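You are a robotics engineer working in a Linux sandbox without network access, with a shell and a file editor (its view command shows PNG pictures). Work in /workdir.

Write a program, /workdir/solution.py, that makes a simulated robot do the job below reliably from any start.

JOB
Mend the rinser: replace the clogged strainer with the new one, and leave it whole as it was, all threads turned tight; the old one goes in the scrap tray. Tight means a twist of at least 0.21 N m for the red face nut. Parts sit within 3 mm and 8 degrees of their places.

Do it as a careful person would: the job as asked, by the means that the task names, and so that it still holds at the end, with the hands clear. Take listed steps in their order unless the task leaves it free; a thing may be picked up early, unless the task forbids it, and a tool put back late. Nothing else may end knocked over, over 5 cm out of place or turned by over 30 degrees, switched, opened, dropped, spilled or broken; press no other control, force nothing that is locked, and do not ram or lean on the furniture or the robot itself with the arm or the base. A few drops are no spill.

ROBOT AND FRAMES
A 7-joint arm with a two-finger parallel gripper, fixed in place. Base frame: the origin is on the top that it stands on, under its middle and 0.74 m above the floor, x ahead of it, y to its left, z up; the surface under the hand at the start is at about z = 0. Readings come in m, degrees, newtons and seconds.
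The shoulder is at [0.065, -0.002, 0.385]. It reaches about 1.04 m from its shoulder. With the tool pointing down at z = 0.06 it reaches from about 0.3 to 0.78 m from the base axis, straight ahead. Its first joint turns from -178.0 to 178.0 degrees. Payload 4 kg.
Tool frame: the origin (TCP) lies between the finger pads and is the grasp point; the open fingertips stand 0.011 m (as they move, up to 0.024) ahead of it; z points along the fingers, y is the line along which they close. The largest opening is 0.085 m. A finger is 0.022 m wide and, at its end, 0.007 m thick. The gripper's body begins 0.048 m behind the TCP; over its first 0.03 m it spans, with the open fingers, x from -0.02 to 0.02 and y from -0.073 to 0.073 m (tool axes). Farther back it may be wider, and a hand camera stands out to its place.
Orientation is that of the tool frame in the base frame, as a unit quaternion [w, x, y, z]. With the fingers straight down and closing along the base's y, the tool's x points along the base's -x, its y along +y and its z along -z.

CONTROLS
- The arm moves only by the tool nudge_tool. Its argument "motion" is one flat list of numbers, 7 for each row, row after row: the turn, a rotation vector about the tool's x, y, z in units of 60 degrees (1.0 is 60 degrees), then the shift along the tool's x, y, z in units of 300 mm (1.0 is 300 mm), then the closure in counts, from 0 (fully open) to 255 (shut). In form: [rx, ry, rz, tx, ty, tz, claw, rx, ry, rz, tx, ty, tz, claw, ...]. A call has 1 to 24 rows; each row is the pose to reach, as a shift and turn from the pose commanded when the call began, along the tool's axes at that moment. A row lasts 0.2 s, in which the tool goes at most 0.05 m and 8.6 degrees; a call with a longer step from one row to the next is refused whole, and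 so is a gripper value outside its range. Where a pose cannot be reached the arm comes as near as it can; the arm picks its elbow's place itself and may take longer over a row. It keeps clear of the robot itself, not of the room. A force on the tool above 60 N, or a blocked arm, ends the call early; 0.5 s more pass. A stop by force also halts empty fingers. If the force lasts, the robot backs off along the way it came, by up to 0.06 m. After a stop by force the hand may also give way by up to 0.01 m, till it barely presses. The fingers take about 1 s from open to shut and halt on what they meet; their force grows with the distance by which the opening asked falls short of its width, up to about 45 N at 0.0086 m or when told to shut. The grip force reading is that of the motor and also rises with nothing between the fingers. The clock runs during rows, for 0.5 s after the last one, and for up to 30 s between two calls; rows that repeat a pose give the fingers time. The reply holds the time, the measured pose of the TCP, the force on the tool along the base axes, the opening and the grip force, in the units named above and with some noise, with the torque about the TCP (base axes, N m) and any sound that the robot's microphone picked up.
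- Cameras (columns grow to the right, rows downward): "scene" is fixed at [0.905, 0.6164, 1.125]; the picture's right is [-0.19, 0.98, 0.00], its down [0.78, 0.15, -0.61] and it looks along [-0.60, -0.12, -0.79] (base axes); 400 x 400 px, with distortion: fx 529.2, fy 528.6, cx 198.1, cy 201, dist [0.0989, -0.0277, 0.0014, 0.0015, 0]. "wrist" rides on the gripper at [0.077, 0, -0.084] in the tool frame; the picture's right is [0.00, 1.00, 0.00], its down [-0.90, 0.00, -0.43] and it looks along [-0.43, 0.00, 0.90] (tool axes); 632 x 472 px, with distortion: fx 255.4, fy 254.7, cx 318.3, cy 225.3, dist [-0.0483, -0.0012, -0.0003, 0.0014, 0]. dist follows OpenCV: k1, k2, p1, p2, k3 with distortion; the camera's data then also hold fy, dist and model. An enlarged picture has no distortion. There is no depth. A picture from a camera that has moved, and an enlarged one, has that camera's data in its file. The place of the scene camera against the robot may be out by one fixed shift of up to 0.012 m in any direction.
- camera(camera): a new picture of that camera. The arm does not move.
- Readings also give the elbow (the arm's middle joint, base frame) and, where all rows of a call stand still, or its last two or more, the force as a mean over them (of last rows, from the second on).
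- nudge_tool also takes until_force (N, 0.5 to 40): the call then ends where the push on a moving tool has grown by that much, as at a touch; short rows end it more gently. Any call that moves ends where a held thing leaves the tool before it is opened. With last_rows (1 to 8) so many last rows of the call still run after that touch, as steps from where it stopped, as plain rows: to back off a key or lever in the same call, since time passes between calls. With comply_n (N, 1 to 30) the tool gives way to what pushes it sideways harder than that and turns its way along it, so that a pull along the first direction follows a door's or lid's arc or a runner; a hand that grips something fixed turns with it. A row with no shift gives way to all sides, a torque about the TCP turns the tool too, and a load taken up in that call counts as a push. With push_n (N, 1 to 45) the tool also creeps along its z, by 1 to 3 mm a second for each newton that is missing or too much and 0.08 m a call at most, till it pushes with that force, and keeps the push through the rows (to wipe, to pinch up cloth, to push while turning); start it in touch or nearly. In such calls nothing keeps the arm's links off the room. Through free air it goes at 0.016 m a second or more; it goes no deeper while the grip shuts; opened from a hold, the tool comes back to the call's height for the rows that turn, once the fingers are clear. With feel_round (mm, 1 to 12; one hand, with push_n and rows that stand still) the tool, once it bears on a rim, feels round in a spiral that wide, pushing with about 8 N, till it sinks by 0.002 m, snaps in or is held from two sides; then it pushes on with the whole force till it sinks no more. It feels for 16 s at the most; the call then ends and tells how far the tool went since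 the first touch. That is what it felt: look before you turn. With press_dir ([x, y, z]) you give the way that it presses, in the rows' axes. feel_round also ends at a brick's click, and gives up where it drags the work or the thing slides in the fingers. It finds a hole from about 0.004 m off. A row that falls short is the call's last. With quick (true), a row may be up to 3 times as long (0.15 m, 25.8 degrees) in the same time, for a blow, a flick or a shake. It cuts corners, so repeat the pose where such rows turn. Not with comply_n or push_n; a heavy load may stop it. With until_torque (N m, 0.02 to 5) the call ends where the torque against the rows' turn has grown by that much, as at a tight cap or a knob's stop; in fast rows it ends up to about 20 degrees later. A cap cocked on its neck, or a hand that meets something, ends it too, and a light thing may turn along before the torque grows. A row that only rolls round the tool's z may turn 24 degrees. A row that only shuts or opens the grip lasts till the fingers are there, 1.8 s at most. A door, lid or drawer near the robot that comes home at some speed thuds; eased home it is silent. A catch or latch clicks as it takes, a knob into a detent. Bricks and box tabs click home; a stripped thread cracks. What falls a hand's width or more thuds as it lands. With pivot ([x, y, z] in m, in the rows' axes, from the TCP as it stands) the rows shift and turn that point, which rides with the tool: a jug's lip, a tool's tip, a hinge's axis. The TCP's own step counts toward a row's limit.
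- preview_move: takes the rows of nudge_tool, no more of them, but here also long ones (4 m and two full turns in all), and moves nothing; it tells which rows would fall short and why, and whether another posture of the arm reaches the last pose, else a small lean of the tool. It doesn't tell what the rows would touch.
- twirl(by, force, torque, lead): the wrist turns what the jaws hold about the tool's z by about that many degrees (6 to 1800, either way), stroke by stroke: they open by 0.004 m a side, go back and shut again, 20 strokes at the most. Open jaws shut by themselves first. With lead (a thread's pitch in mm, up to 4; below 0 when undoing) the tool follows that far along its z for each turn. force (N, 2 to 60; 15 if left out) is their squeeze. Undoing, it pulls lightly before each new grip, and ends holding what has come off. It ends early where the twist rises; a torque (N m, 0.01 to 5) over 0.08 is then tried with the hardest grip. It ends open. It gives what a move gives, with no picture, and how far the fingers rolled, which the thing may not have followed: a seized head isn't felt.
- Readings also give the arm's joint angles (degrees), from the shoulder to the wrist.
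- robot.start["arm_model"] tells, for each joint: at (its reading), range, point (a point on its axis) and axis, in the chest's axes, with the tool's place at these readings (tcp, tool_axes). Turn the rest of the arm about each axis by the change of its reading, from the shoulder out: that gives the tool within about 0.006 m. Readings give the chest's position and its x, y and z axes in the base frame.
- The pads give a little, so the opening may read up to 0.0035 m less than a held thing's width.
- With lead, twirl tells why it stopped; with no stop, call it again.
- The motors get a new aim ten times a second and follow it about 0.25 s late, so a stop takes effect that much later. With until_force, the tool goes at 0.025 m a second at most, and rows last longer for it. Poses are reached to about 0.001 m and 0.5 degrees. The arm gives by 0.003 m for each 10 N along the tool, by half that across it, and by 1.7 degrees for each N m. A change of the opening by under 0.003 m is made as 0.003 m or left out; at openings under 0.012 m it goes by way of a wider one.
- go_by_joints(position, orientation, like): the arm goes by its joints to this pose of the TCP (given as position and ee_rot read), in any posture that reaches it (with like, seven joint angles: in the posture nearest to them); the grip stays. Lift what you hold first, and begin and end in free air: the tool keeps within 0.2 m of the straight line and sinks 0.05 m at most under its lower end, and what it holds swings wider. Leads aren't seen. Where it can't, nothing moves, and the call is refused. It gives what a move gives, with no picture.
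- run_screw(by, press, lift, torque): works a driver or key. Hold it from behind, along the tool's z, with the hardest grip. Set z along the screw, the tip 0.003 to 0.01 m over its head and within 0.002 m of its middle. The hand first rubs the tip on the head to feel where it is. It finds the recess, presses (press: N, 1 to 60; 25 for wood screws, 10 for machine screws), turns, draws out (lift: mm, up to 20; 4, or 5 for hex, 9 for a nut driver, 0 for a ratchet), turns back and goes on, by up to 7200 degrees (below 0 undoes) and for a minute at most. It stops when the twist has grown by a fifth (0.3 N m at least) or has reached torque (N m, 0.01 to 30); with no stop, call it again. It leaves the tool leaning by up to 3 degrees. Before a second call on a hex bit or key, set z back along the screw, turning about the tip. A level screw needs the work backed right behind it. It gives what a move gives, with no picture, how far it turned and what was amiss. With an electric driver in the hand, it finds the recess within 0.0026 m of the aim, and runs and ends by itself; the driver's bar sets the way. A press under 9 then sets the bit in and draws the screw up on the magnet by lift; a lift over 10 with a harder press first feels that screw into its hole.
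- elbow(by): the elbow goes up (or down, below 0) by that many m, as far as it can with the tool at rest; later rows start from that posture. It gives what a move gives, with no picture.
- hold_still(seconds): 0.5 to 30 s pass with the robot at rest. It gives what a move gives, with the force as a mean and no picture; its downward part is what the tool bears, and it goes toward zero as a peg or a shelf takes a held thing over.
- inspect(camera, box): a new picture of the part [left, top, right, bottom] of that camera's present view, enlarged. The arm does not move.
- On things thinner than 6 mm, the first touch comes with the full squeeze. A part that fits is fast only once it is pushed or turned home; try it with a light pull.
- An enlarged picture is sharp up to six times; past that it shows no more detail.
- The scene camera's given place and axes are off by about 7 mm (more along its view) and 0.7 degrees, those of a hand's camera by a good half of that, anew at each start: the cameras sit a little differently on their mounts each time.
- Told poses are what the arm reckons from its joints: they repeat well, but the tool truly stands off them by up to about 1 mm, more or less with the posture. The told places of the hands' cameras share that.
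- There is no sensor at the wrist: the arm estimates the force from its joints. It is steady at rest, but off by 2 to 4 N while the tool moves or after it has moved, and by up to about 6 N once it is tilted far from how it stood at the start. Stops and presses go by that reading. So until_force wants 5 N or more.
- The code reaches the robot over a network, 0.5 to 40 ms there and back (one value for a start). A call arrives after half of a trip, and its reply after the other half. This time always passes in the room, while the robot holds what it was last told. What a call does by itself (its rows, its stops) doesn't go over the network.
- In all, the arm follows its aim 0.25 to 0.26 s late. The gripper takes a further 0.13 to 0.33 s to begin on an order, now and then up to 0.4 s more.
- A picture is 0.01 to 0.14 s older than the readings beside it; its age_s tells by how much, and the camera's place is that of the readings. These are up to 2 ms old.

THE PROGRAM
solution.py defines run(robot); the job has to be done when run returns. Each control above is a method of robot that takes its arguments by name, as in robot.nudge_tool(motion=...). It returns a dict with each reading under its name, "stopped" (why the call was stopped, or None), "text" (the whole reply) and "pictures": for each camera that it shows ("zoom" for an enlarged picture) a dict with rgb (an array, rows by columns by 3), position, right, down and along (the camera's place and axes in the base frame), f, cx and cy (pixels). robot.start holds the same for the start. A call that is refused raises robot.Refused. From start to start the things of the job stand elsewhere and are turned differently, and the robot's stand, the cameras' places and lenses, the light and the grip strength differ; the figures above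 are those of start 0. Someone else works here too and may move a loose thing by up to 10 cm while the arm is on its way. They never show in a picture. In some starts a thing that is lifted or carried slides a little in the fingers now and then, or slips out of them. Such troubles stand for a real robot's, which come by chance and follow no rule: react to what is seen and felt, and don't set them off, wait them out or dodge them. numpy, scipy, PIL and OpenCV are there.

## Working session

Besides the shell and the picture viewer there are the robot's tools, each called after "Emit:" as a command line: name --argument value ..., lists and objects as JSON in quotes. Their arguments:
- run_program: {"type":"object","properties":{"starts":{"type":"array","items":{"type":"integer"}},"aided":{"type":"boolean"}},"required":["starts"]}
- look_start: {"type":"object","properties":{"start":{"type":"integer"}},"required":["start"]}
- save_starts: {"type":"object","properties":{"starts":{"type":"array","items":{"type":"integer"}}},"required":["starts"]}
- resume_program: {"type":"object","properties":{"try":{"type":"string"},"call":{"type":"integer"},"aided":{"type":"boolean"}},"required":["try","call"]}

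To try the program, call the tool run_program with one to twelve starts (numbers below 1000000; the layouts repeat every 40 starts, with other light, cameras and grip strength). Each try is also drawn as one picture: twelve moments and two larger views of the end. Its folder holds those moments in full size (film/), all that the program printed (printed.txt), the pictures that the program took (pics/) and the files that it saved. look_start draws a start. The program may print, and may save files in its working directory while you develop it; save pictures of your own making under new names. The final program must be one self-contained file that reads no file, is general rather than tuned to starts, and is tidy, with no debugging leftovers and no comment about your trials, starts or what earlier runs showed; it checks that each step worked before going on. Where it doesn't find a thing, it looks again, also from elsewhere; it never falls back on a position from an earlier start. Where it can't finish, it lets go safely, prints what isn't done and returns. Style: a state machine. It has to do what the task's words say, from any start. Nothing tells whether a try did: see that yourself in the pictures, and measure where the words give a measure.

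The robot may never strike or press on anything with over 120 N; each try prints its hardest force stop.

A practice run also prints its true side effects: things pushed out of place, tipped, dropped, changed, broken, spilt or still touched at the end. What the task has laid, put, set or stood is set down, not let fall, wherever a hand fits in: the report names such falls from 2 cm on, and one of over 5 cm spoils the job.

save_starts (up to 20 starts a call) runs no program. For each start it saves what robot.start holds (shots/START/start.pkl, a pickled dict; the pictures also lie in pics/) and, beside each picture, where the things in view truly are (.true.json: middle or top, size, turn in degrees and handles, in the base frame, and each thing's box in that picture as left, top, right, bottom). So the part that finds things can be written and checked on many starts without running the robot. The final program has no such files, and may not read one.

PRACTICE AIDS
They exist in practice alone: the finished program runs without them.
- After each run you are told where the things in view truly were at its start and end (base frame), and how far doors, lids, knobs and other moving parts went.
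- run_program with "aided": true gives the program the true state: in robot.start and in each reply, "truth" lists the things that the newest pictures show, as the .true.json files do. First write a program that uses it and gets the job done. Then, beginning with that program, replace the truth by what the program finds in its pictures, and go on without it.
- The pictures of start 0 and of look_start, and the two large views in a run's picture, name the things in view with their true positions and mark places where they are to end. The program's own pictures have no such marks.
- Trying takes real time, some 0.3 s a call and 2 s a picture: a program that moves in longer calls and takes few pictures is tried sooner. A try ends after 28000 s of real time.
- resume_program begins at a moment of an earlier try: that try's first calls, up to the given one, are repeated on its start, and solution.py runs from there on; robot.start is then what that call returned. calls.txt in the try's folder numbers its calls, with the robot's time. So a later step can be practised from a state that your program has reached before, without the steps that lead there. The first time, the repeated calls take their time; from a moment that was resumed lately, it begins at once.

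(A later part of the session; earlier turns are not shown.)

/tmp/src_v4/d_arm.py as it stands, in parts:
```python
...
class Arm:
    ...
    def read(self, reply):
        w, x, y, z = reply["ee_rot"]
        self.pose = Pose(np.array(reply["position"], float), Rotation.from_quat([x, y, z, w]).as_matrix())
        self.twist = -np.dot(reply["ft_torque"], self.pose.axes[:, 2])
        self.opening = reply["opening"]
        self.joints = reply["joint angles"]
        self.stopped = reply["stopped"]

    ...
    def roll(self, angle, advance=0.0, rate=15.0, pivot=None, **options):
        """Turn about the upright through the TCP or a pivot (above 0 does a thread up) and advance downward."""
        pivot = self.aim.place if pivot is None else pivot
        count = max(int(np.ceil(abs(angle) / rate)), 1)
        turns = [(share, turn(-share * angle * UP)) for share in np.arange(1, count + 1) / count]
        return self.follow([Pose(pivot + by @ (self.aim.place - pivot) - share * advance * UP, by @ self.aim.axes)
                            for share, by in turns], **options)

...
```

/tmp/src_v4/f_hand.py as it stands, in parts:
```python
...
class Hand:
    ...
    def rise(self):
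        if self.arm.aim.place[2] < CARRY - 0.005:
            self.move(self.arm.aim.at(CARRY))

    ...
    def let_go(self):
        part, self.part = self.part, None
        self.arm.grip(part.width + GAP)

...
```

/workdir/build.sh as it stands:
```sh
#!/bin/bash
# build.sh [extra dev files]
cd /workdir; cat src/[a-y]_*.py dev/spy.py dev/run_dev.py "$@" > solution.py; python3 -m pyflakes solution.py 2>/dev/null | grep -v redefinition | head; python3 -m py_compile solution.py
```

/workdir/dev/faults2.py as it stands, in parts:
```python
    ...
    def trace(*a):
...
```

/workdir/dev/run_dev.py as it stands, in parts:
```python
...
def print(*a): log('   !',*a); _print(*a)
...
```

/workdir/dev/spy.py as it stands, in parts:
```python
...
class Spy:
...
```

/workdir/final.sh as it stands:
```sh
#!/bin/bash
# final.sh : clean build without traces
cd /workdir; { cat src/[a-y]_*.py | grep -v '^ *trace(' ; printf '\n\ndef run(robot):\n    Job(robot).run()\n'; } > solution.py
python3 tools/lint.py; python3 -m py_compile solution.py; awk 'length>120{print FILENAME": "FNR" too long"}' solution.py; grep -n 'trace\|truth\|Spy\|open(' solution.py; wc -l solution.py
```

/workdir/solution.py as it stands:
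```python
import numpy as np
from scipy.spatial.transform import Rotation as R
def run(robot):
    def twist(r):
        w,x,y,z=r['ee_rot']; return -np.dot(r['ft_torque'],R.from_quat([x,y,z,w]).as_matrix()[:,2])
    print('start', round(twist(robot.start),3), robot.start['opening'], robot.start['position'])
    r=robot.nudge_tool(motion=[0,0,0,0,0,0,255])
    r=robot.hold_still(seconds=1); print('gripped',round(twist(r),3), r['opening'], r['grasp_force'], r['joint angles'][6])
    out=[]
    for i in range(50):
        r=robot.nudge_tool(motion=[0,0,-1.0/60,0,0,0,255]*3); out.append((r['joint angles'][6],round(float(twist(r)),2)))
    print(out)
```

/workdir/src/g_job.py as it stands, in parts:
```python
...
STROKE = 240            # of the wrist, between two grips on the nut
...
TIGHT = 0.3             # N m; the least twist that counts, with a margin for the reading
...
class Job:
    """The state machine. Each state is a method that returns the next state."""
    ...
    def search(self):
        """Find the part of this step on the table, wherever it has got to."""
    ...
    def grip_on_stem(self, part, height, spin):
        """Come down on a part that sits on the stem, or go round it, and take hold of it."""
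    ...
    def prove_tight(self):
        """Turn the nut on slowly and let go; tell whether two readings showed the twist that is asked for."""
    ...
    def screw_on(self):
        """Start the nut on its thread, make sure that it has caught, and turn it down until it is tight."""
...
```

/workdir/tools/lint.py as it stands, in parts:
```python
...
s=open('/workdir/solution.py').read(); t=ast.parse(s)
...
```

```bash
cd /workdir && cp /tmp/final_v2.py solution.py && cat dev/spy.py dev/run_dev.py | head -80; grep -n "def prove_tight" -A16 src/g_job.py; ls runs/045_start5094; grep -n -i "twist\|tight" runs/045_start5094/log.txt | head -20 | cut -c1-250; tail -30 runs/045_start5094/log.txt | cut -c1-260
```

```text
# ---- development wrapper: logs every call
KNOWN=('clock','position','ee_rot','wrist_force','ft_torque','opening','grasp_force','joint angles','elbow','chest position','chest axes',"joints allow a turn about the tool's z of",'truth','mean force')
np.set_printoptions(precision=4,suppress=True,linewidth=200)
def log(*a):
    with open('log.txt','a') as f: _print(*a,file=f)
import builtins; _print=builtins.print
class Spy:
    def __init__(s,robot): s._r=robot; s.start=robot.start; s.Refused=robot.Refused; s.n=0; s.pics=0; s.truth=robot.start.get('truth')
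    def __getattr__(s,name):
        f=getattr(s._r,name)
        def call(**kw):
            s.n+=1
            try: r=f(**kw)
            except s.Refused as e:
                log(f'#{s.n} {name} REFUSED {e}'); raise
            if r.get('truth'): s.truth=r['truth']
            o={k:v for k,v in kw.items() if k not in('motion','position','orientation','like')}
            if name in('camera','inspect'):
                s.pics+=1
                t=' '.join(f"{t['name'].split()[-2][:3]}{t['centre']}/{t['tilt']}".replace(' ','') for t in r.get('truth') or [] if 'centre' in t and t['name'].split()[0] in('red','blue','white','new','clogged'))
                log(f'#{s.n} pic{s.pics} {name} {kw["camera"]} {t}')
            elif name=='preview_move': log(f'#{s.n} preview',r['text'][:140])
            else:
                w,x,y,z=r['ee_rot']; P=Pose(np.array(r['position']),Rotation.from_quat([x,y,z,w]).as_matrix()); j=r['joint angles']
                snd=[l[:150] for l in r['text'].split('\n') if l.split(':')[0] not in KNOWN and not l.startswith('stop')]
                log(f"#{s.n} {name[:5]}{len(kw.get('motion',[]))//7 or ''} {o or ''} t={r['clock']} {P.place} sp={P.spin:.0f} ln={np.round(P.lean[:2],1)} F={r['wrist_force']} Tz={r['ft_torque'][2]} op={r['opening']} gf={r['grasp_force']:.0f} j3={j[2]:.0f} j7={j[6]:.0f} {('STOP '+r['stopped'][8:90]) if r['stopped'] else ''} {snd or ''}")
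            return r
        return call
def true_of(spy,name):
    for t in spy.truth or []:
        if t['name']==name and 'centre' in t: return t


def _f(x):
    if isinstance(x,Sighting): return f'<{(x.place*1e3).round(1)} {np.degrees(x.axis[:2]).round(1)}{"v" if x.axis[2]<0 else ""} q{x.quality:.2f}>'
    return str(x).replace('\n',' ').replace('array','').replace('np.float64','')[:330]
def trace(*a): log('   >',*[_f(x) for x in a])
def print(*a): log('   !',*a); _print(*a)
def run(robot):
    Job(Spy(robot)).run()
470:    def prove_tight(self):
471-        """Turn the nut on slowly and let go; tell whether two readings showed the twist that is asked for."""
472-        arm = self.arm
473-        self.grip_on_stem(NUT, self.nut_height, STROKE / 2)
474-        idle, twists = arm.twist, []
475-        while len(twists) < 14 and sum(twist > idle + 1.5 * TIGHT for twist in twists) < 2:
476-            arm.roll(5, rate=2.5)
477-            twists.append(arm.twist)
478-        self.hand.let_go()
479-        trace("twist", np.round(np.array(twists) - arm.twist, 2), round(self.nut_height, 4))
480-        return sorted(twists)[-2] - arm.twist > TIGHT
481-
482-    def screw_on(self):
483-        """Start the nut on its thread, make sure that it has caught, and turn it down until it is tight."""
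484-        hand = self.hand
485-        if hand.part:
486-            self.turn_down(rate=8, pivot=hand.in_base(hand.hold).place, until_torque=0.5)
calls.txt
film
film.png
log.txt
pics
printed.txt
solution.py
310:   > twist [0.35 0.2  0.26 0.55 0.57] 0.1357
#243 nudge16  t=401.7 [0.2191 0.6297 0.1653] sp=120 ln=[ 0.1 -0.2] F=[0.5, -0.7, 1.5] Tz=0.06 op=0.038 gf=0 j3=-54 j7=96  
#244 nudge1  t=402.4 [0.2186 0.6294 0.1647] sp=120 ln=[ 0.  -0.2] F=[0.9, -0.5, 1.5] Tz=0.08 op=0.0376 gf=0 j3=-54 j7=96  
#245 nudge1  t=403.8 [0.2199 0.6294 0.1651] sp=120 ln=[ 0.2 -0.3] F=[1.8, 0.1, 1.9] Tz=0.09 op=0.0279 gf=36 j3=-54 j7=96  
#246 nudge16 {'until_torque': 0.4} t=407.9 [0.2185 0.6298 0.1643] sp=-120 ln=[ 0. -0.] F=[-1.2, -3.8, 2.4] Tz=0.12 op=0.0279 gf=35 j3=54 j7=-96  
#247 nudge1  t=409.0 [0.22   0.6293 0.1633] sp=-120 ln=[ 0. -0.] F=[0.1, -0.3, 0.3] Tz=0.13 op=0.0376 gf=0 j3=53 j7=-96  
#248 nudge16  t=413.1 [0.2194 0.6287 0.1632] sp=120 ln=[ 0.  -0.3] F=[-0.7, 0.0, -0.3] Tz=0.09 op=0.038 gf=0 j3=-47 j7=98  
#249 nudge1  t=413.9 [0.2194 0.6288 0.1633] sp=120 ln=[ 0.  -0.2] F=[-0.7, 0.2, -0.3] Tz=0.11 op=0.038 gf=0 j3=-47 j7=98  
#250 nudge1  t=415.4 [0.2195 0.6294 0.1638] sp=120 ln=[ 0.  -0.2] F=[-0.7, -0.3, -0.2] Tz=0.11 op=0.0279 gf=36 j3=-47 j7=98  
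#251 nudge16 {'until_torque': 0.4} t=416.8 [0.2194 0.6292 0.1636] sp=76 ln=[0.  0.1] F=[-0.4, -1.1, -0.2] Tz=-0.25 op=0.0268 gf=36 j3=-16 j7=68 STOP in row 4: the torque grew by the amount asked; the commanded pose is now the measu 
#252 nudge1  t=417.9 [0.2195 0.6293 0.1637] sp=77 ln=[0.1 0.2] F=[1.1, -0.8, -0.7] Tz=0.13 op=0.038 gf=0 j3=-17 j7=69  
#253 nudge3  t=419.1 [0.22   0.6291 0.1642] sp=121 ln=[-0.2  0.4] F=[0.5, -3.2, 1.1] Tz=-0.05 op=0.038 gf=0 j3=-47 j7=100  
#254 nudge1  t=419.8 [0.2193 0.6293 0.1634] sp=121 ln=[-0.   0.1] F=[0.2, -1.7, 0.0] Tz=0.1 op=0.038 gf=0 j3=-47 j7=100  
#255 nudge1  t=421.1 [0.2191 0.6292 0.1635] sp=121 ln=[-0.   0.1] F=[0.9, -3.6, 1.5] Tz=-0.03 op=0.0279 gf=36 j3=-47 j7=100  
#256 nudge2  t=422.1 [0.2186 0.629  0.1635] sp=116 ln=[-0.   0.2] F=[0.4, -1.0, 1.4] Tz=0.38 op=0.0279 gf=36 j3=-46 j7=96  
#257 nudge2  t=423.0 [0.2193 0.6291 0.1633] sp=111 ln=[-0.1  0.2] F=[-0.5, -0.9, 1.0] Tz=0.23 op=0.0276 gf=36 j3=-45 j7=91  
#258 nudge2  t=423.9 [0.2193 0.6291 0.1633] sp=107 ln=[-0.1  0.3] F=[-0.2, -1.1, 1.3] Tz=0.29 op=0.0272 gf=36 j3=-44 j7=86  
#259 nudge2  t=424.9 [0.2191 0.6291 0.1633] sp=102 ln=[-0.1  0.3] F=[1.8, 0.1, 1.8] Tz=0.58 op=0.0272 gf=35 j3=-44 j7=82  
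#260 nudge2  t=425.8 [0.2183 0.6292 0.1633] sp=97 ln=[0.  0.3] F=[0.1, 0.7, 0.4] Tz=0.6 op=0.0276 gf=36 j3=-43 j7=77  
#261 nudge1  t=427.1 [0.2188 0.629  0.1633] sp=96 ln=[0.  0.3] F=[-0.2, -0.4, 0.0] Tz=0.03 op=0.0424 gf=0 j3=-42 j7=76  
   > twist [0.35 0.2  0.26 0.55 0.57] 0.1357
   > CHECK 
#262 nudge2  t=428.1 [0.2193 0.629  0.1996] sp=96 ln=[0.  0.3] F=[0.8, -0.9, -0.1] Tz=-0.09 op=0.0424 gf=0 j3=-43 j7=78  
#263 nudge1  t=429.4 [0.2193 0.6292 0.1999] sp=96 ln=[0.  0.3] F=[0.8, -0.9, 0.2] Tz=-0.09 op=0.0852 gf=0 j3=-43 j7=78  
#264 pic39 inspect wrist new[0.219,0.63,0.112]/0 bum[0.219,0.63,0.115]/0 spr[0.219,0.63,0.129]/0 fac[0.219,0.629,0.144]/0 clo[0.027,0.424,0.011]/0
   > seat face nut <[ 0.4  0.2 -0.2] [0. 0.] q0.96>
   > seat spray face <[0.4 0.7 0.1] [-0. -0.] q0.67>
#265 preview every row is in reach
#266 nudge13  t=432.7 [0.0336 0.391  0.2806] sp=2 ln=[0.1 0.3] F=[0.1, 0.3, 0.9] Tz=-0.06 op=0.0852 gf=0 j3=-30 j7=-12  
#267 pic40 camera wrist new[0.219,0.63,0.112]/0 bum[0.219,0.63,0.115]/0 spr[0.219,0.63,0.129]/0 fac[0.219,0.629,0.144]/0 clo[0.027,0.424,0.011]/0
   ! the rinser is mended
```

```bash
cd /workdir && python3 - <<'E'
import glob,re,numpy as np
idle=[];free=[];allfree=[];n=0
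for f in sorted(glob.glob('runs/0[234]*/log.txt')):
    L=open(f).read().split('\n')
    for i,l in enumerate(L):
        if l.startswith('   > twist'):
            k=i-1; T=[]
            tz=lambda s:float(re.search(r'Tz=(\S+)',s).group(1))
            try:
                fr=tz(L[k]); k-=1
                while 'nudge2 ' in L[k]: T.append(tz(L[k])); k-=1
                idl=tz(L[k]); pre=[tz(L[k-j]) for j in (1,2,3) if 'Tz=' in L[k-j]]
            except Exception as e: continue
            gf=re.search(r'gf=(\d+)',L[k]).group(1)
            idle.append(idl);free.append(fr);allfree.append(pre[:3])
            print(f[5:-8].ljust(16),'gf',gf,'pre',pre,'idle',idl,'|',T[::-1],'| free',fr)
print(np.mean(idle),np.std(idle),np.mean(free),np.std(free),len(idle))
a=np.array([p for p in allfree if len(p)==3]); print(a.mean(0),a.std(0),np.corrcoef(a.T))
E
```

```text
023_start15      gf 36 pre [-0.05, 0.01, 0.02] idle -0.47 | [0.57, 0.36] | free -0.03
024_start14      gf 47 pre [0.09, 0.04, 0.04] idle -0.23 | [0.17, 0.35, 0.34, 0.36, 0.44, 0.47] | free 0.1
024_start17      gf 43 pre [0.01, -0.11, -0.08] idle -0.27 | [0.58, 0.52] | free 0.03
024_start19      gf 44 pre [-0.13, -0.06, -0.13] idle -0.15 | [0.18, 0.32, 0.35] | free -0.06
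024_start20      gf 38 pre [-0.12, -0.12, -0.08] idle 0.15 | [0.17, 0.0, -0.09, -0.19, -0.01, 0.0] | free -0.06
024_start20      gf 37 pre [0.0, -0.03, -0.04] idle -0.26 | [0.5, 0.61] | free 0.21
024_start21      gf 34 pre [0.12, 0.04, -0.16] idle -0.05 | [0.58, 0.44, 0.4, 0.12, -0.09, 0.19] | free -0.04
024_start21      gf 34 pre [0.06, -0.05, -0.1] idle -0.31 | [0.28, 0.46, 0.29, 0.19, 0.31, 0.52] | free -0.09
024_start22      gf 36 pre [0.08, 0.09, 0.04] idle -0.17 | [0.46, 0.5] | free -0.02
024_start23      gf 48 pre [0.06, 0.05, -0.01] idle -0.23 | [0.64, 0.4, 0.47, 0.57] | free 0.09
024_start24      gf 47 pre [0.04, 0.04, 0.01] idle -0.2 | [0.66, 0.27, 0.34, 0.16, 0.2, -0.1] | free -0.22
024_start24      gf 47 pre [-0.11, -0.14, -0.15] idle -0.3 | [0.39, 0.23, 0.32, 0.12, 0.09, -0.07] | free -0.18
024_start24      gf 47 pre [-0.09, -0.12, -0.14] idle -0.14 | [0.44, 0.33] | free -0.26
024_start25      gf 34 pre [-0.02, -0.1, -0.11] idle -0.33 | [0.39, 0.4] | free -0.06
024_start26      gf 42 pre [0.08, 0.09, 0.1] idle -0.27 | [0.46, 0.54] | free -0.01
024_start27      gf 44 pre [-0.2, -0.24, -0.1] idle -0.55 | [0.19, 0.34] | free -0.16
024_start28      gf 41 pre [0.07, 0.13, 0.1] idle -0.35 | [0.47, 0.65] | free 0.06
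029_start13      gf 45 pre [0.11, 0.18, 0.18] idle 0.38 | [] | free -0.04
029_start13      gf 44 pre [-0.05, -0.12, -0.12] idle 0.49 | [] | free 0.13
029_start26      gf 42 pre [0.04, -0.05, -0.03] idle 0.47 | [] | free 0.01
029_start26      gf 42 pre [0.14, 0.09, 0.14] idle 0.56 | [] | free -0.02
029_start29      gf 39 pre [-0.08, 0.02, -0.06] idle 0.48 | [] | free 0.19
029_start29      gf 39 pre [0.02, 0.17, 0.16] idle 0.72 | [] | free 0.24
029_start29      gf 38 pre [0.24, 0.15, 0.04] idle 0.8 | [] | free 0.24
029_start30      gf 45 pre [-0.02, 0.05, -0.01] idle 0.47 | [] | free -0.06
029_start30      gf 45 pre [0.08, 0.05, -0.04] idle 0.34 | [] | free -0.15
029_start31      gf 40 pre [-0.09, 0.04, 0.06] idle 0.58 | [] | free 0.09
029_start31      gf 41 pre [0.29, 0.22, 0.15] idle 0.49 | [] | free 0.17
029_start32      gf 35 pre [0.16, -0.02, 0.03] idle 0.25 | [] | free 0.0
029_start32      gf 35 pre [0.15, -0.04, -0.08] idle 0.31 | [] | free 0.01
029_start32      gf 34 pre [0.0, 0.01, 0.02] idle 0.19 | [] | free -0.08
029_start32      gf 35 pre [0.01, -0.05, -0.03] idle 0.27 | [] | free 0.0
029_start32      gf 35 pre [-0.04, 0.11, 0.04] idle 0.34 | [] | free 0.08
029_start32      gf 35 pre [0.0, 0.06, 0.05] idle 0.19 | [] | free -0.03
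029_start32      gf 35 pre [0.0, -0.06, -0.06] idle 0.39 | [] | free 0.02
029_start32      gf 35 pre [-0.07, -0.08, -0.08] idle 0.26 | [] | free 0.0
029_start32      gf 35 pre [-0.08, -0.06, -0.08] idle 0.08 | [] | free -0.05
029_start32      gf 35 pre [0.05, 0.06, 0.05] idle 0.36 | [] | free 0.0
029_start32      gf 35 pre [-0.14, -0.11, -0.05] idle 0.28 | [] | free -0.02
029_start45      gf 37 pre [0.01, 0.0, -0.01] idle 0.54 | [] | free 0.02
029_start45      gf 37 pre [0.0, -0.05, -0.03] idle 0.52 | [] | free 0.01
029_start46      gf 45 pre [0.17, 0.02, 0.02] idle 0.21 | [] | free 0.02
029_start46      gf 46 pre [0.03, -0.02, -0.03] idle 0.41 | [] | free 0.16
029_start46      gf 45 pre [0.0, 0.04, 0.04] idle 0.34 | [] | free -0.07
029_start46      gf 44 pre [-0.07, -0.08, -0.23] idle 0.3 | [] | free 0.13
029_start46      gf 45 pre [-0.2, -0.09, -0.1] idle 0.55 | [] | free 0.1
029_start46      gf 45 pre [0.14, 0.06, 0.04] idle 0.42 | [] | free -0.01
029_start53      gf 37 pre [0.09, 0.12, 0.16] idle 0.62 | [] | free 0.12
029_start53      gf 37 pre [-0.01, 0.12, 0.12] idle 0.55 | [] | free 0.15
029_start6       gf 39 pre [-0.1, -0.19, -0.21] idle 0.1 | [] | free -0.22
029_start6       gf 40 pre [-0.01, -0.01, -0.01] idle 0.25 | [] | free -0.07
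029_start86      gf 37 pre [0.09, 0.15, 0.12] idle 0.4 | [] | free 0.06
029_start86      gf 37 pre [0.21, 0.07, 0.06] idle 0.39 | [] | free 0.01
029_start93      gf 43 pre [-0.16, -0.04, -0.08] idle 0.47 | [] | free -0.05
029_start93      gf 43 pre [-0.06, -0.06, -0.01] idle 0.36 | [] | free -0.11
031_start10      gf 45 pre [0.13, 0.01, 0.19] idle 0.05 | [0.47, 0.38, 0.45, 0.21, 0.44, 0.6, 0.5] | free 0.01
031_start2       gf 37 pre [0.02, -0.01, 0.04] idle 0.01 | [0.51, 0.39, 0.26, 0.13, 0.23, 0.41, 0.59] | free 0.05
031_start32      gf 34 pre [0.11, 0.09, -0.08] idle 0.04 | [0.38, 0.21, 0.12, 0.46, 0.47, 0.57, 0.37, 0.47, 0.3, 0.25, 0.34, 0.45, 0.52] | free 0.06
031_start33      gf 40 pre [-0.01, -0.02, -0.01] idle -0.04 | [0.13, 0.34, 0.53, 0.61] | free 0.02
031_start35      gf 43 pre [0.06, 0.07, 0.01] idle -0.01 | [0.3, 0.51, 0.41, 0.64] | free 0.02
031_start36      gf 34 pre [0.16, 0.16, 0.04] idle 0.13 | [0.45, 0.24, 0.26, 0.56, 0.61, 0.31, 0.49, 0.37, 0.25, 0.16, 0.46, 0.4, 0.41, 0.43] | free 0.11
031_start39      gf 34 pre [0.04, 0.09, 0.15] idle 0.13 | [0.34, 0.48, 0.58, 0.8] | free 0.24
032_start1       gf 38 pre [0.07, 0.09, -0.03] idle 0.06 | [0.39, 0.43, 0.27, 0.62, 0.55] | free 0.04
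032_start34      gf 37 pre [0.09, 0.04, 0.0] idle 0.11 | [0.02, 0.04, -0.08, -0.15, -0.08, -0.01, 0.05, -0.01, 0.08, 0.1, 0.09, -0.05, -0.01, -0.17] | free -0.15
032_start34      gf 37 pre [-0.02, -0.02, 0.04] idle 0.04 | [0.24, 0.38, 0.46, 0.45, 0.54, 0.34, 0.08, 0.3, 0.53] | free 0.14
032_start38      gf 47 pre [0.03, 0.09, 0.16] idle -0.13 | [0.2, 0.29, 0.52, 0.66] | free 0.07
032_start4       gf 44 pre [0.16, 0.17, 0.08] idle 0.0 | [0.42, 0.51, 0.52] | free 0.05
032_start5       gf 42 pre [0.35, 0.27, 0.19] idle 0.21 | [0.47, 0.32, 0.53, 0.59, 0.84, 0.81] | free 0.19
032_start7       gf 40 pre [-0.23, -0.19, -0.13] idle -0.3 | [0.42, 0.44] | free -0.21
032_start8       gf 44 pre [-0.12, -0.07, -0.05] idle -0.18 | [0.34, 0.13, 0.13, 0.2, 0.44] | free 0.02
033_start0       gf 45 pre [0.1, 0.12, 0.05] idle -0.02 | [0.31, 0.4, 0.62, 0.52] | free 0.0
033_start10      gf 45 pre [0.18, 0.21, 0.04] idle 0.27 | [0.72, 0.64, 0.59, 0.53, 0.49, 0.42, 0.52, 0.46, 0.61, 0.5, 0.39, 0.36, 0.34, 0.43] | free 0.0
033_start13      gf 44 pre [0.05, 0.03, 0.0] idle 0.07 | [0.38, 0.56, 0.46, 0.47, 0.34, 0.15, 0.23, 0.03, 0.27, 0.51, 0.46, 0.14, 0.17, 0.13] | free -0.05
033_start15      gf 36 pre [0.1, -0.09, -0.01] idle 0.08 | [0.31, 0.27, 0.28, 0.04, 0.36, 0.42, 0.4, 0.27, 0.34, 0.19, 0.44, 0.5, 0.35, 0.13] | free -0.16
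033_start16      gf 45 pre [0.09, -0.02, 0.01] idle -0.08 | [0.44, 0.49] | free 0.0
033_start32      gf 35 pre [-0.05, -0.06, 0.02] idle 0.03 | [0.4, 0.21, 0.18, 0.31, 0.41, 0.46, 0.4, 0.42, 0.24, 0.28, 0.27, 0.43, 0.41, 0.44] | free 0.0
033_start6       gf 40 pre [-0.22, -0.25, -0.07] idle -0.33 | [0.31, 0.13] | free -0.17
033_start6       gf 40 pre [-0.05, -0.05, -0.12] idle -0.11 | [0.4, 0.19, 0.11, 0.0, 0.35] | free -0.04
033_start9       gf 42 pre [0.09, 0.17, 0.01] idle -0.06 | [0.39, 0.66] | free 0.07
045_start3036    gf 47 pre [0.02, -0.01, 0.0] idle -0.03 | [-0.08, 0.01, -0.01, -0.04, -0.05, -0.14, -0.12, -0.09, -0.1, -0.06, -0.15, -0.06, 0.11, -0.11] | free -0.13
045_start3036    gf 46 pre [-0.11, -0.11, 0.01] idle -0.12 | [0.44, 0.44] | free 0.01
045_start5004    gf 36 pre [0.04, 0.04, 0.05] idle 0.07 | [0.38, 0.28, 0.46, 0.33, 0.23, 0.31, 0.12, 0.3, 0.42, 0.6, 0.31, 0.23, 0.11, 0.17] | free -0.15
045_start5007    gf 45 pre [0.17, 0.24, 0.1] idle 0.31 | [0.64, 0.8, 0.58, 0.56, 0.37, 0.23, 0.41, 0.58, 0.31, 0.47, 0.31, 0.09, 0.43, 0.71] | free 0.05
045_start5023    gf 40 pre [0.05, 0.04, -0.02] idle 0.17 | [0.34, 0.49, 0.42, 0.39, 0.53, 0.38, 0.54, 0.36, 0.26, 0.39, 0.49, 0.41, 0.25, 0.45] | free 0.09
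045_start5043    gf 44 pre [-0.15, -0.12, -0.16] idle -0.1 | [0.29, 0.21, 0.09, 0.14, 0.01, 0.25, 0.43, 0.39] | free -0.29
045_start5066    gf 46 pre [0.18, 0.21, 0.06] idle 0.17 | [0.27, 0.45, 0.42, 0.52, 0.35, 0.26, 0.27, 0.48, 0.48, 0.7, 0.57, 0.59, 0.45, 0.29] | free 0.06
045_start5070    gf 41 pre [0.07, 0.14, 0.08] idle 0.15 | [0.27, 0.32, 0.49, 0.68, 0.59, 0.33, 0.37, 0.25, 0.56, 0.65] | free 0.19
045_start5073    gf 39 pre [-0.05, -0.06, 0.05] idle 0.09 | [0.41, 0.55, 0.31, 0.31, 0.16, 0.12, 0.27, 0.51, 0.5, 0.4, 0.3, 0.15, 0.3, 0.39] | free -0.02
045_start5077    gf 40 pre [0.1, 0.09, 0.05] idle 0.14 | [0.64, 0.52, 0.37, 0.21, 0.28, 0.4, 0.55, 0.4, 0.37, 0.18, 0.06, 0.27, 0.44, 0.43] | free -0.04
045_start5094    gf 36 pre [0.1, -0.05, 0.13] idle -0.03 | [0.38, 0.23, 0.29, 0.58, 0.6] | free 0.03
045_start5117    gf 41 pre [0.14, 0.03, 0.08] idle -0.01 | [0.44, 0.58] | free 0.26
045_start5117    gf 41 pre [0.08, 0.07, 0.13] idle -0.08 | [0.21, 0.2, 0.51, 0.54] | free 0.08
045_start5119    gf 42 pre [-0.04, -0.01, -0.07] idle -0.04 | [0.29, 0.37, 0.29, 0.34, 0.59, 0.51] | free 0.06
0.12537634408602152 0.2856667700773389 0.008494623655913976 0.11357292419797894 93
[0.02655914 0.01623656 0.00387097] [0.10995106 0.10525866 0.09109882] [[1.         0.77188756 0.60635834]
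 [0.77188756 1.         0.72558382]
 [0.60635834 0.72558382 1.        ]]
```

```bash
cd /workdir && ./final.sh && cmp solution.py /tmp/final_v2.py && echo "src == v2" && cp -r src /tmp/src_v5 && python3 - <<'E'
import numpy as np
rng=np.random.default_rng(0); N=200000
t=np.r_[0,0.95*np.arange(1,15),0.95*14+1.2]
C=0.11**2*np.exp(-abs(t[:,None]-t)/4.0)
x=rng.multivariate_normal(np.zeros(16),C,N)
for end in (0,.1,.2):
    true=np.clip(end-0.0086*5*np.arange(13,-1,-1),0,None)
    T=x[:,1:15]+true; s=np.sort(T,1)
    old=(s[:,-2]-x[:,15]>.3).mean(); new=(s[:,7:].mean(1)-(x[:,0]+x[:,15])/2>.3).mean()
    print(f'nut ends at {end} N m: passes old rule {old:.4f}, new rule {new:.4f}')
E
grep -n "TIGHT" src/*.py; grep -il crack runs/*/log.txt | head
```

```text
unused local __init__ part
1525 solution.py
src == v2
nut ends at 0 N m: passes old rule 0.0477, new rule 0.0021
nut ends at 0.1 N m: passes old rule 0.0501, new rule 0.0026
nut ends at 0.2 N m: passes old rule 0.1033, new rule 0.0103
src/g_job.py:42:TIGHT = 0.3             # N m; the least twist that counts, with a margin for the reading
src/g_job.py:475:        while len(twists) < 14 and sum(twist > idle + 1.5 * TIGHT for twist in twists) < 2:
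src/g_job.py:480:        return sorted(twists)[-2] - arm.twist > TIGHT
```

```bash
cd /workdir && python3 - <<'E'
p='src/g_job.py'; s=open(p).read()
old=s[s.index('    def prove_tight(self):'):s.index('    def screw_on(self):')]
new='''    def prove_tight(self):
        """Turn the nut on slowly, as far as the pads take it, and let go; tell whether the twist was high enough.

        The pads slip from rib to rib, so the higher half of the readings counts. The reading's zero drifts, so it is
        taken both before and after."""
        arm = self.arm
        self.grip_on_stem(NUT, self.nut_height, STROKE / 2)
        before, twists = arm.twist, []
        for _ in range(14):
            arm.roll(5, rate=2.5)
            twists.append(arm.twist)
        self.hand.let_go()
        twist = np.mean(sorted(twists)[len(twists) // 2:]) - (before + arm.twist) / 2
        trace("twist", round(twist, 2), before, np.round(twists, 2), arm.twist, round(self.nut_height, 4))
        return twist > TIGHT

'''
open(p,'w').write(s.replace(old,new))
E
cat > dev/probe_after.py <<'E'

def run(robot):
    job=Job(Spy(robot)); job.run(); arm=job.arm
    job.grip_on_stem(NUT, NUT.seat, -40)
    z0=arm.twist; out=[]
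    for _ in range(16):
        arm.roll(-5, rate=2.5); out.append(round(-float(arm.twist),2))
    job.hand.let_go()
    trace('BREAK', round(-z0,2), out, round(-arm.twist,2))
    job.hand.rise()
E
./build.sh dev/probe_after.py
```

```text
(no output)
```

Emit:
run_program --starts '[8035,8032,14,23,24,21,25,32,36,38,3036,5007]' --aided true

```text
start 8035: the program ran to its end; ended at 477 s after 314 calls; force stops 0; side effects: none; picture: runs/051_start8035/film.png
truly, at the start (base frame, m): new strainer middle [0.129, 0.501, 0.007], turned 154.0 degrees; blue bumper ring middle [0.219, 0.629, 0.116], turned 45.0 degrees; white spray face middle [0.219, 0.629, 0.129], turned 45.0 degrees; red face nut middle [0.219, 0.629, 0.144], turned 45.0 degrees; scrap tray top [0.028, 0.424, 0.004], turned 45.0 degrees; scrap tray middle [0.028, 0.424, 0.013], turned 45.0 degrees
truly, at the end (base frame, m): blue bumper ring middle [0.219, 0.63, 0.116], turned 44.0 degrees; white spray face middle [0.219, 0.63, 0.13], turned 44.0 degrees; red face nut middle [0.219, 0.629, 0.145], turned 69.0 degrees; clogged strainer middle [0.029, 0.422, 0.011], turned 78.0 degrees; scrap tray top [0.028, 0.424, 0.004], turned 45.0 degrees; leaflet middle [0.166, 0.808, 0.133], turned 40.0 degrees; scrap tray middle [0.028, 0.424, 0.013], turned 45.0 degrees
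the rinser is mended

start 8032: the program ran to its end; ended at 474 s after 300 calls; force stops 0; side effects: none; picture: runs/051_start8032/film.png
truly, at the start (base frame, m): new strainer middle [0.617, 0.205, 0.007], turned -176.0 degrees; blue bumper ring middle [0.55, 0.34, 0.116], turned 0.0 degrees; white spray face middle [0.55, 0.34, 0.129], turned 0.0 degrees; red face nut middle [0.55, 0.34, 0.144], turned 0.0 degrees; scrap tray top [0.27, 0.33, 0.004], turned 0.0 degrees; scrap tray middle [0.27, 0.33, 0.013], turned 0.0 degrees
truly, at the end (base frame, m): blue bumper ring middle [0.551, 0.34, 0.116], turned 1.0 degrees; white spray face middle [0.55, 0.34, 0.13], turned 1.0 degrees; red face nut middle [0.55, 0.34, 0.145], turned -3.0 degrees; clogged strainer middle [0.27, 0.33, 0.011], turned 14.0 degrees; scrap tray top [0.27, 0.33, 0.004], turned 0.0 degrees; leaflet middle [0.635, 0.542, 0.133], turned -8.0 degrees; scrap tray middle [0.27, 0.33, 0.013], turned 0.0 degrees
the rinser is mended

start 14: the program ran to its end; ended at 488 s after 320 calls; force stops 0; side effects: none; picture: runs/051_start14/film.png
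truly, at the start (base frame, m): new strainer middle [0.114, 0.547, 0.007], turned 151.0 degrees; blue bumper ring middle [0.219, 0.629, 0.116], turned 45.0 degrees; white spray face middle [0.219, 0.629, 0.129], turned 45.0 degrees; red face nut middle [0.219, 0.629, 0.144], turned 45.0 degrees; scrap tray top [0.028, 0.424, 0.004], turned 45.0 degrees
truly, at the end (base frame, m): blue bumper ring middle [0.22, 0.63, 0.116], turned 44.0 degrees; white spray face middle [0.22, 0.63, 0.13], turned 43.0 degrees; red face nut middle [0.219, 0.629, 0.145], turned -171.0 degrees; clogged strainer middle [0.028, 0.424, 0.011], turned 79.0 degrees; scrap tray top [0.028, 0.424, 0.004], turned 45.0 degrees; leaflet middle [-0.021, 0.703, 0.133], turned 50.0 degrees; scrap tray middle [0.028, 0.424, 0.013], turned 45.0 degrees
the rinser is mended

start 23: the program ran to its end; ended at 468 s after 300 calls; force stops 0; side effects: none; picture: runs/051_start23/film.png
truly, at the start (base frame, m): new strainer middle [0.365, -0.142, 0.007], turned 12.0 degrees; blue bumper ring middle [0.523, 0.042, 0.116], turned -135.0 degrees; white spray face middle [0.523, 0.042, 0.129], turned -135.0 degrees; red face nut middle [0.523, 0.042, 0.144], turned -135.0 degrees; scrap tray top [0.714, 0.247, 0.004], turned -135.0 degrees; scrap tray middle [0.714, 0.247, 0.013], turned -135.0 degrees
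truly, at the end (base frame, m): blue bumper ring middle [0.524, 0.042, 0.116], turned -136.0 degrees; white spray face middle [0.524, 0.042, 0.13], turned -135.0 degrees; red face nut middle [0.523, 0.042, 0.145], turned 148.0 degrees; leaflet middle [0.605, -0.171, 0.133], turned -126.0 degrees; scrap tray middle [0.714, 0.247, 0.013], turned -135.0 degrees
the rinser is mended

start 24: the program ran to its end; ended at 503 s after 342 calls; force stops 0; side effects: none; picture: runs/051_start24/film.png
truly, at the start (base frame, m): new strainer middle [0.422, -0.051, 0.007], turned 175.0 degrees; blue bumper ring middle [0.523, 0.042, 0.116], turned -135.0 degrees; white spray face middle [0.523, 0.042, 0.129], turned -135.0 degrees; red face nut middle [0.523, 0.042, 0.144], turned -135.0 degrees; scrap tray top [0.714, 0.247, 0.004], turned -135.0 degrees; leaflet middle [0.614, -0.142, 0.133], turned -142.0 degrees; scrap tray middle [0.714, 0.247, 0.013], turned -135.0 degrees
truly, at the end (base frame, m): blue bumper ring middle [0.523, 0.042, 0.116], turned -139.0 degrees; white spray face middle [0.523, 0.042, 0.13], turned -137.0 degrees; red face nut middle [0.523, 0.042, 0.145], turned -2.0 degrees; clogged strainer middle [0.713, 0.249, 0.011], turned -149.0 degrees; scrap tray top [0.714, 0.247, 0.004], turned -135.0 degrees; leaflet middle [0.614, -0.142, 0.133], turned -142.0 degrees; scrap tray middle [0.714, 0.247, 0.013], turned -135.0 degrees
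the rinser is mended

start 21: the program ran to its end; ended at 506 s after 324 calls; force stops 0; side effects: none; picture: runs/051_start21/film.png
truly, at the start (base frame, m): new strainer middle [0.261, 0.776, 0.007], turned 142.0 degrees; blue bumper ring middle [0.184, 0.665, 0.116], turned 45.0 degrees; white spray face middle [0.184, 0.665, 0.129], turned 45.0 degrees; red face nut middle [0.184, 0.665, 0.144], turned 45.0 degrees; scrap tray top [-0.007, 0.46, 0.004], turned 45.0 degrees; scrap tray middle [-0.007, 0.46, 0.013], turned 45.0 degrees
truly, at the end (base frame, m): blue bumper ring middle [0.185, 0.665, 0.116], turned 45.0 degrees; white spray face middle [0.184, 0.665, 0.13], turned 45.0 degrees; red face nut middle [0.184, 0.665, 0.145], turned -139.0 degrees; clogged strainer middle [-0.008, 0.459, 0.011], turned 51.0 degrees; scrap tray top [-0.007, 0.46, 0.004], turned 45.0 degrees; leaflet middle [0.025, 0.821, 0.133], turned 44.0 degrees; scrap tray middle [-0.007, 0.46, 0.013], turned 45.0 degrees
the rinser is mended

start 25: the program ran to its end; ended at 489 s after 305 calls; force stops 0; side effects: none; picture: runs/051_start25/film.png
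truly, at the start (base frame, m): new strainer middle [0.71, 0.334, 0.007], turned -153.0 degrees; blue bumper ring middle [0.55, 0.34, 0.116], turned 0.0 degrees; white spray face middle [0.55, 0.34, 0.129], turned 0.0 degrees; red face nut middle [0.55, 0.34, 0.144], turned 0.0 degrees; scrap tray top [0.27, 0.33, 0.004], turned 0.0 degrees
truly, at the end (base frame, m): blue bumper ring middle [0.55, 0.34, 0.116], turned 1.0 degrees; white spray face middle [0.55, 0.34, 0.13], turned 0.0 degrees; red face nut middle [0.55, 0.34, 0.145], turned 87.0 degrees; clogged strainer middle [0.268, 0.33, 0.011], turned 22.0 degrees; scrap tray top [0.27, 0.33, 0.004], turned 0.0 degrees; leaflet middle [0.508, 0.549, 0.133], turned -1.0 degrees; scrap tray middle [0.27, 0.33, 0.013], turned 0.0 degrees
the rinser is mended

start 32: the program ran to its end; ended at 471 s after 300 calls; force stops 0; side effects: none; picture: runs/051_start32/film.png
truly, at the start (base frame, m): new strainer middle [0.617, 0.205, 0.007], turned -176.0 degrees; blue bumper ring middle [0.55, 0.34, 0.116], turned 0.0 degrees; white spray face middle [0.55, 0.34, 0.129], turned 0.0 degrees; red face nut middle [0.55, 0.34, 0.144], turned 0.0 degrees; scrap tray top [0.27, 0.33, 0.004], turned 0.0 degrees; scrap tray middle [0.27, 0.33, 0.013], turned 0.0 degrees; leaflet middle [0.635, 0.542, 0.133], turned -8.0 degrees
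truly, at the end (base frame, m): blue bumper ring middle [0.55, 0.34, 0.116], turned 0.0 degrees; white spray face middle [0.55, 0.339, 0.13], turned 0.0 degrees; red face nut middle [0.55, 0.34, 0.145], turned 87.0 degrees; clogged strainer middle [0.269, 0.327, 0.011], turned 22.0 degrees; scrap tray top [0.27, 0.33, 0.004], turned 0.0 degrees; leaflet middle [0.635, 0.542, 0.133], turned -8.0 degrees; scrap tray middle [0.27, 0.33, 0.013], turned 0.0 degrees
the rinser is mended

start 36: the program ran to its end; ended at 513 s after 332 calls; force stops 0; side effects: none; picture: runs/051_start36/film.png
truly, at the start (base frame, m): new strainer middle [0.54, 0.158, 0.007], turned -39.0 degrees; blue bumper ring middle [0.6, 0.24, 0.116], turned 0.0 degrees; white spray face middle [0.6, 0.24, 0.129], turned 0.0 degrees; red face nut middle [0.6, 0.24, 0.144], turned 0.0 degrees; scrap tray top [0.32, 0.23, 0.004], turned 0.0 degrees; leaflet middle [0.681, 0.414, 0.133], turned -2.0 degrees; scrap tray middle [0.32, 0.23, 0.013], turned 0.0 degrees
truly, at the end (base frame, m): 
the clogged strainer slipped out; looking for it
the rinser is mended

start 38: the program ran to its end; ended at 499 s after 319 calls; force stops 0; side effects: none; picture: runs/051_start38/film.png
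truly, at the start (base frame, m): new strainer middle [0.371, 0.67, 0.007], turned -88.0 degrees; blue bumper ring middle [0.219, 0.629, 0.116], turned 45.0 degrees; white spray face middle [0.219, 0.629, 0.129], turned 45.0 degrees; red face nut middle [0.219, 0.629, 0.144], turned 45.0 degrees; scrap tray top [0.028, 0.424, 0.004], turned 45.0 degrees
truly, at the end (base frame, m): blue bumper ring middle [0.22, 0.63, 0.116], turned 45.0 degrees; white spray face middle [0.219, 0.63, 0.13], turned 45.0 degrees; red face nut middle [0.219, 0.629, 0.145], turned 128.0 degrees; clogged strainer middle [0.027, 0.425, 0.011], turned 79.0 degrees; scrap tray top [0.028, 0.424, 0.004], turned 45.0 degrees; leaflet middle [0.185, 0.82, 0.133], turned 43.0 degrees; scrap tray middle [0.028, 0.424, 0.013], turned 45.0 degrees
the rinser is mended

start 3036: the program ran to its end; ended at 590 s after 389 calls; force stops 0; side effects: none; picture: runs/051_start3036/film.png
truly, at the start (base frame, m): new strainer middle [0.54, 0.159, 0.007], turned -39.0 degrees; blue bumper ring middle [0.6, 0.24, 0.116], turned 0.0 degrees; white spray face middle [0.6, 0.24, 0.129], turned 0.0 degrees; red face nut middle [0.6, 0.24, 0.144], turned 0.0 degrees; scrap tray top [0.32, 0.23, 0.004], turned 0.0 degrees; scrap tray middle [0.32, 0.23, 0.013], turned 0.0 degrees
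truly, at the end (base frame, m): blue bumper ring middle [0.6, 0.241, 0.116], turned 92.0 degrees; white spray face middle [0.6, 0.24, 0.13], turned 91.0 degrees; red face nut middle [0.6, 0.24, 0.145], turned -75.0 degrees; clogged strainer middle [0.319, 0.233, 0.011], turned -62.0 degrees; scrap tray top [0.32, 0.23, 0.004], turned 0.0 degrees; leaflet middle [0.681, 0.415, 0.133], turned -2.0 degrees; scrap tray middle [0.32, 0.23, 0.013], turned 0.0 degrees
the bumper ring slipped out; looking for it
the rinser is mended

start 5007: the program ran to its end; ended at 476 s after 302 calls; force stops 0; side effects: none; picture: runs/051_start5007/film.png
truly, at the start (base frame, m): new strainer middle [0.386, 0.709, 0.007], turned 89.0 degrees; blue bumper ring middle [0.254, 0.594, 0.116], turned 45.0 degrees; white spray face middle [0.254, 0.594, 0.129], turned 45.0 degrees; red face nut middle [0.254, 0.594, 0.144], turned 45.0 degrees; scrap tray top [0.064, 0.389, 0.004], turned 45.0 degrees
truly, at the end (base frame, m): blue bumper ring middle [0.254, 0.594, 0.116], turned 44.0 degrees; white spray face middle [0.254, 0.594, 0.13], turned 44.0 degrees; red face nut middle [0.254, 0.594, 0.145], turned 154.0 degrees; clogged strainer middle [0.062, 0.389, 0.011], turned 78.0 degrees; scrap tray top [0.064, 0.389, 0.004], turned 45.0 degrees; leaflet middle [0.148, 0.771, 0.133], turned 45.0 degrees; scrap tray middle [0.064, 0.389, 0.013], turned 45.0 degrees
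the rinser is mended
```

```bash
cd /workdir; python3 - <<'E'
import glob,re,numpy as np
P=[]
for f in sorted(glob.glob('runs/051*/log.txt')):
    L=open(f).read().split('\n'); gf=max(int(x) for x in re.findall(r'gf=(\d+)',''.join(L[-40:])))
    print(f[5:-8],'gf',gf,'sounds',{l[l.rindex('['):][:60] for l in L if 'crack' in l})
    for l in L:
        if l.startswith('   > twist'): print('    ',l[5:170])
        if l.startswith('   > BREAK'):
            v=[float(x) for x in re.findall(r'-?\d+\.\d+',l)]; z0,o,z1=v[0],np.array(v[1:-1]),v[-1]
            o=o-np.linspace(z0,z1,len(o)+2)[1:-1]; P.append(o)
            print('     break',o.round(2),'best 3-mean',np.convolve(o,np.ones(3)/3,'valid').max().round(2))
print(np.mean(P,0).round(2))
E
tail -32 runs/051_start36/log.txt | head -12 | cut -c1-220; grep -n "pic" runs/051_start36/log.txt | tail -2 | cut -c1-220;  grep -n "pic" runs/051_start23/log.txt | tail -2 | cut -c1-220
```

```text
051_start14 gf 47 sounds set()
     twist 0.41 0.18877688361664 [0.3  0.59 0.63 0.36 0.27 0.23 0.12 0.35 0.59 0.44 0.46 0.29 0.21 0.23] -0.040268873443672186 0.1358
     break [ 0.69  0.53  0.18  0.34  0.11  0.19  0.15  0.09 -0.1  -0.01  0.04 -0.06
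 -0.   -0.01 -0.    0.05] best 3-mean 0.46
051_start21 gf 34 sounds set()
     twist 0.52 -0.0005589193293767363 [0.57 0.19 0.25 0.18 0.2  0.21 0.59 0.51 0.42 0.4  0.05 0.12 0.17 0.36] -0.15875218773189959 0.1358
     break [ 0.44  0.76  0.36  0.39  0.44  0.46  0.14  0.24  0.12  0.18 -0.02 -0.09
  0.04 -0.14  0.04 -0.04] best 3-mean 0.52
051_start23 gf 48 sounds set()
     twist 0.7 -0.14061112570898196 [0.31 0.42 0.5  0.63 0.67 0.56 0.19 0.23 0.12 0.33 0.74 0.63 0.34 0.3 ] -0.07939182632184481 0.1358
     break [ 0.09  0.33  0.12  0.36  0.32  0.33  0.07  0.02  0.21 -0.03 -0.02 -0.05
  0.1   0.12  0.14  0.02] best 3-mean 0.34
051_start24 gf 47 sounds set()
     twist 0.49 -0.14025669333424085 [ 0.09  0.09 -0.15  0.21  0.47  0.33  0.15  0.04  0.03  0.17  0.43  0.36  0.23  0.05] -0.20973956910961924 0.1357
     break [ 0.15  0.01 -0.16  0.07  0.33  0.36  0.14  0.02  0.07  0.06 -0.04 -0.04
  0.04 -0.06 -0.07 -0.08] best 3-mean 0.27
051_start25 gf 35 sounds set()
     twist 0.54 -0.2969010603005269 [0.18 0.4  0.33 0.14 0.16 0.09 0.06 0.44 0.34 0.39 0.33 0.28 0.15 0.14] -0.060334469358803766 0.1357
     break [ 0.56  0.09  0.07  0.12  0.27  0.14  0.23  0.03 -0.04  0.06  0.05  0.25
  0.08  0.12  0.08  0.07] best 3-mean 0.24
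051_start3036 gf 47 sounds set()
     twist 0.53 0.09911603822040488 [0.39 0.37 0.29 0.32 0.19 0.13 0.57 0.61 0.41 0.36 0.14 0.01 0.08 0.46] -0.26089666943638695 0.1358
     break [ 0.18  0.31  0.49  0.52  0.25  0.3   0.09  0.09  0.01  0.07  0.15  0.06
  0.1  -0.01  0.06 -0.01] best 3-mean 0.44
051_start32 gf 35 sounds set()
     twist 0.37 0.13087829279825502 [0.53 0.44 0.26 0.12 0.19 0.27 0.36 0.36 0.32 0.3  0.2  0.32 0.47 0.45] -0.040288056791481286 0.1358
     break [ 0.07  0.13  0.37  0.16  0.08  0.18  0.08  0.07  0.02 -0.2  -0.05 -0.03
 -0.09  0.    0.03 -0.01] best 3-mean 0.22
051_start36 gf 36 sounds set()
     twist 0.46 0.09009553990539951 [0.51 0.27 0.16 0.23 0.31 0.43 0.66 0.53 0.41 0.22 0.26 0.14 0.58 0.6 ] 0.059564860607686045 0.1358
     break [-0.14  0.18 -0.02  0.27 -0.06 -0.2  -0.14  0.04  0.03 -0.1  -0.09 -0.08
  0.06 -0.01 -0.06  0.07] best 3-mean 0.14
051_start38 gf 47 sounds set()
     twist 0.04 0.0793629353096898 [0.12 0.14 0.06 0.09 0.09 0.07 0.07 0.05 0.1  0.06 0.08 0.17 0.16 0.13] 0.11131772597323508 0.1408
     twist 0.58 0.06111839510942345 [0.32 0.6  0.67 0.68 0.62 0.67 0.65 0.47 0.36 0.22 0.49 0.56 0.66 0.42] 0.06986844013155986 0.1361
     break [ 0.15 -0.04  0.16  0.28  0.36  0.25  0.02  0.24  0.15  0.03 -0.08 -0.05
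  0.04 -0.02 -0.1  -0.12] best 3-mean 0.3
051_start5007 gf 45 sounds set()
     twist 0.46 0.17014556308667364 [0.48 0.7  0.72 0.57 0.32 0.35 0.18 0.43 0.55 0.59 0.63 0.51 0.39 0.37] 0.13 0.1358
     break [ 0.4   0.18  0.24  0.23  0.31  0.05  0.01  0.   -0.07 -0.06 -0.18 -0.13
  0.   -0.01 -0.03 -0.01] best 3-mean 0.27
051_start8032 gf 38 sounds set()
     twist 0.39 0.1409236626347108 [0.27 0.26 0.22 0.4  0.42 0.67 0.48 0.48 0.36 0.15 0.28 0.55 0.49 0.27] 0.08054675634627904 0.1358
     break [ 0.04 -0.01  0.38  0.35  0.32  0.24  0.02 -0.15 -0.25  0.03 -0.09 -0.
 -0.12 -0.09  0.07  0.02] best 3-mean 0.35
051_start8035 gf 38 sounds set()
     twist 0.08 0.040101338472298506 [ 0.17  0.08 -0.01  0.15  0.19  0.04  0.06  0.3  -0.02  0.09 -0.1   0.02 -0.02  0.14] 0.1303235606471213 0.1392
     twist 0.57 -0.11119915510801946 [0.66 0.36 0.25 0.42 0.29 0.27 0.34 0.39 0.58 0.15 0.41 0.41 0.13 0.32] -0.10072387818863597 0.136
     break [ 0.23  0.34  0.07  0.35 -0.05  0.2   0.02  0.25 -0.04  0.06  0.08 -0.19
 -0.12 -0.1  -0.02  0.02] best 3-mean 0.25
[ 0.24  0.23  0.19  0.29  0.22  0.21  0.07  0.08  0.01  0.01 -0.02 -0.03
  0.01 -0.02  0.01 -0.  ]
#305 nudge1  t=484.4 [0.601  0.2394 0.2005] sp=51 ln=[0.3 0. ] F=[-0.2, 1.6, 0.1] Tz=0.02 op=0.0848 gf=0 j3=-30 j7=34  
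#306 pic49 inspect wrist 
   > seat face nut <[-0.3 -0.5 -0.4] [-0.  0.] q0.90>
   > seat spray face <[ 0.1  0.1 -0.1] [-0. -0.] q0.67>
#307 preview every row is in reach
#308 nudge12  t=487.6 [0.329  0.2355 0.2804] sp=1 ln=[-0.   0.1] F=[-0.6, 2.1, -1.7] Tz=0.02 op=0.0848 gf=0 j3=-28 j7=-10  
#309 pic50 camera wrist 
   ! the rinser is mended
#310 preview every row is in reach
#311 nudge12  t=491.4 [0.6013 0.2417 0.1998] sp=-39 ln=[0.2 0.1] F=[0.1, 1.4, 0.3] Tz=-0.07 op=0.0459 gf=0 j3=-8 j7=-44  
#312 nudge8 {'until_force': 10} t=493.6 [0.6012 0.2399 0.1634] sp=-39 ln=[0.2 0.1] F=[0.3, 0.7, 0.1] Tz=-0.01 op=0.0459 gf=0 j3=-8 j7=-44  
#313 nudge1  t=494.4 [0.6014 0.2402 0.1638] sp=-39 ln=[0.2 0.1] F=[0.0, 0.6, 0.1] Tz=-0.01 op=0.0459 gf=0 j3=-8 j7=-44  
368:#306 pic49 inspect wrist 
373:#309 pic50 camera wrist 
324:#274 pic39 inspect wrist new[0.523,0.042,0.112]/0 bum[0.524,0.042,0.115]/0 spr[0.524,0.042,0.129]/0 fac[0.523,0.042,0.144]/0 clo[0.713,0.249,0.011]/0
329:#277 pic40 camera wrist new[0.523,0.042,0.112]/0 bum[0.524,0.042,0.115]/0 spr[0.524,0.042,0.129]/0 fac[0.523,0.042,0.144]/0 clo[0.713,0.249,0.011]/0
```

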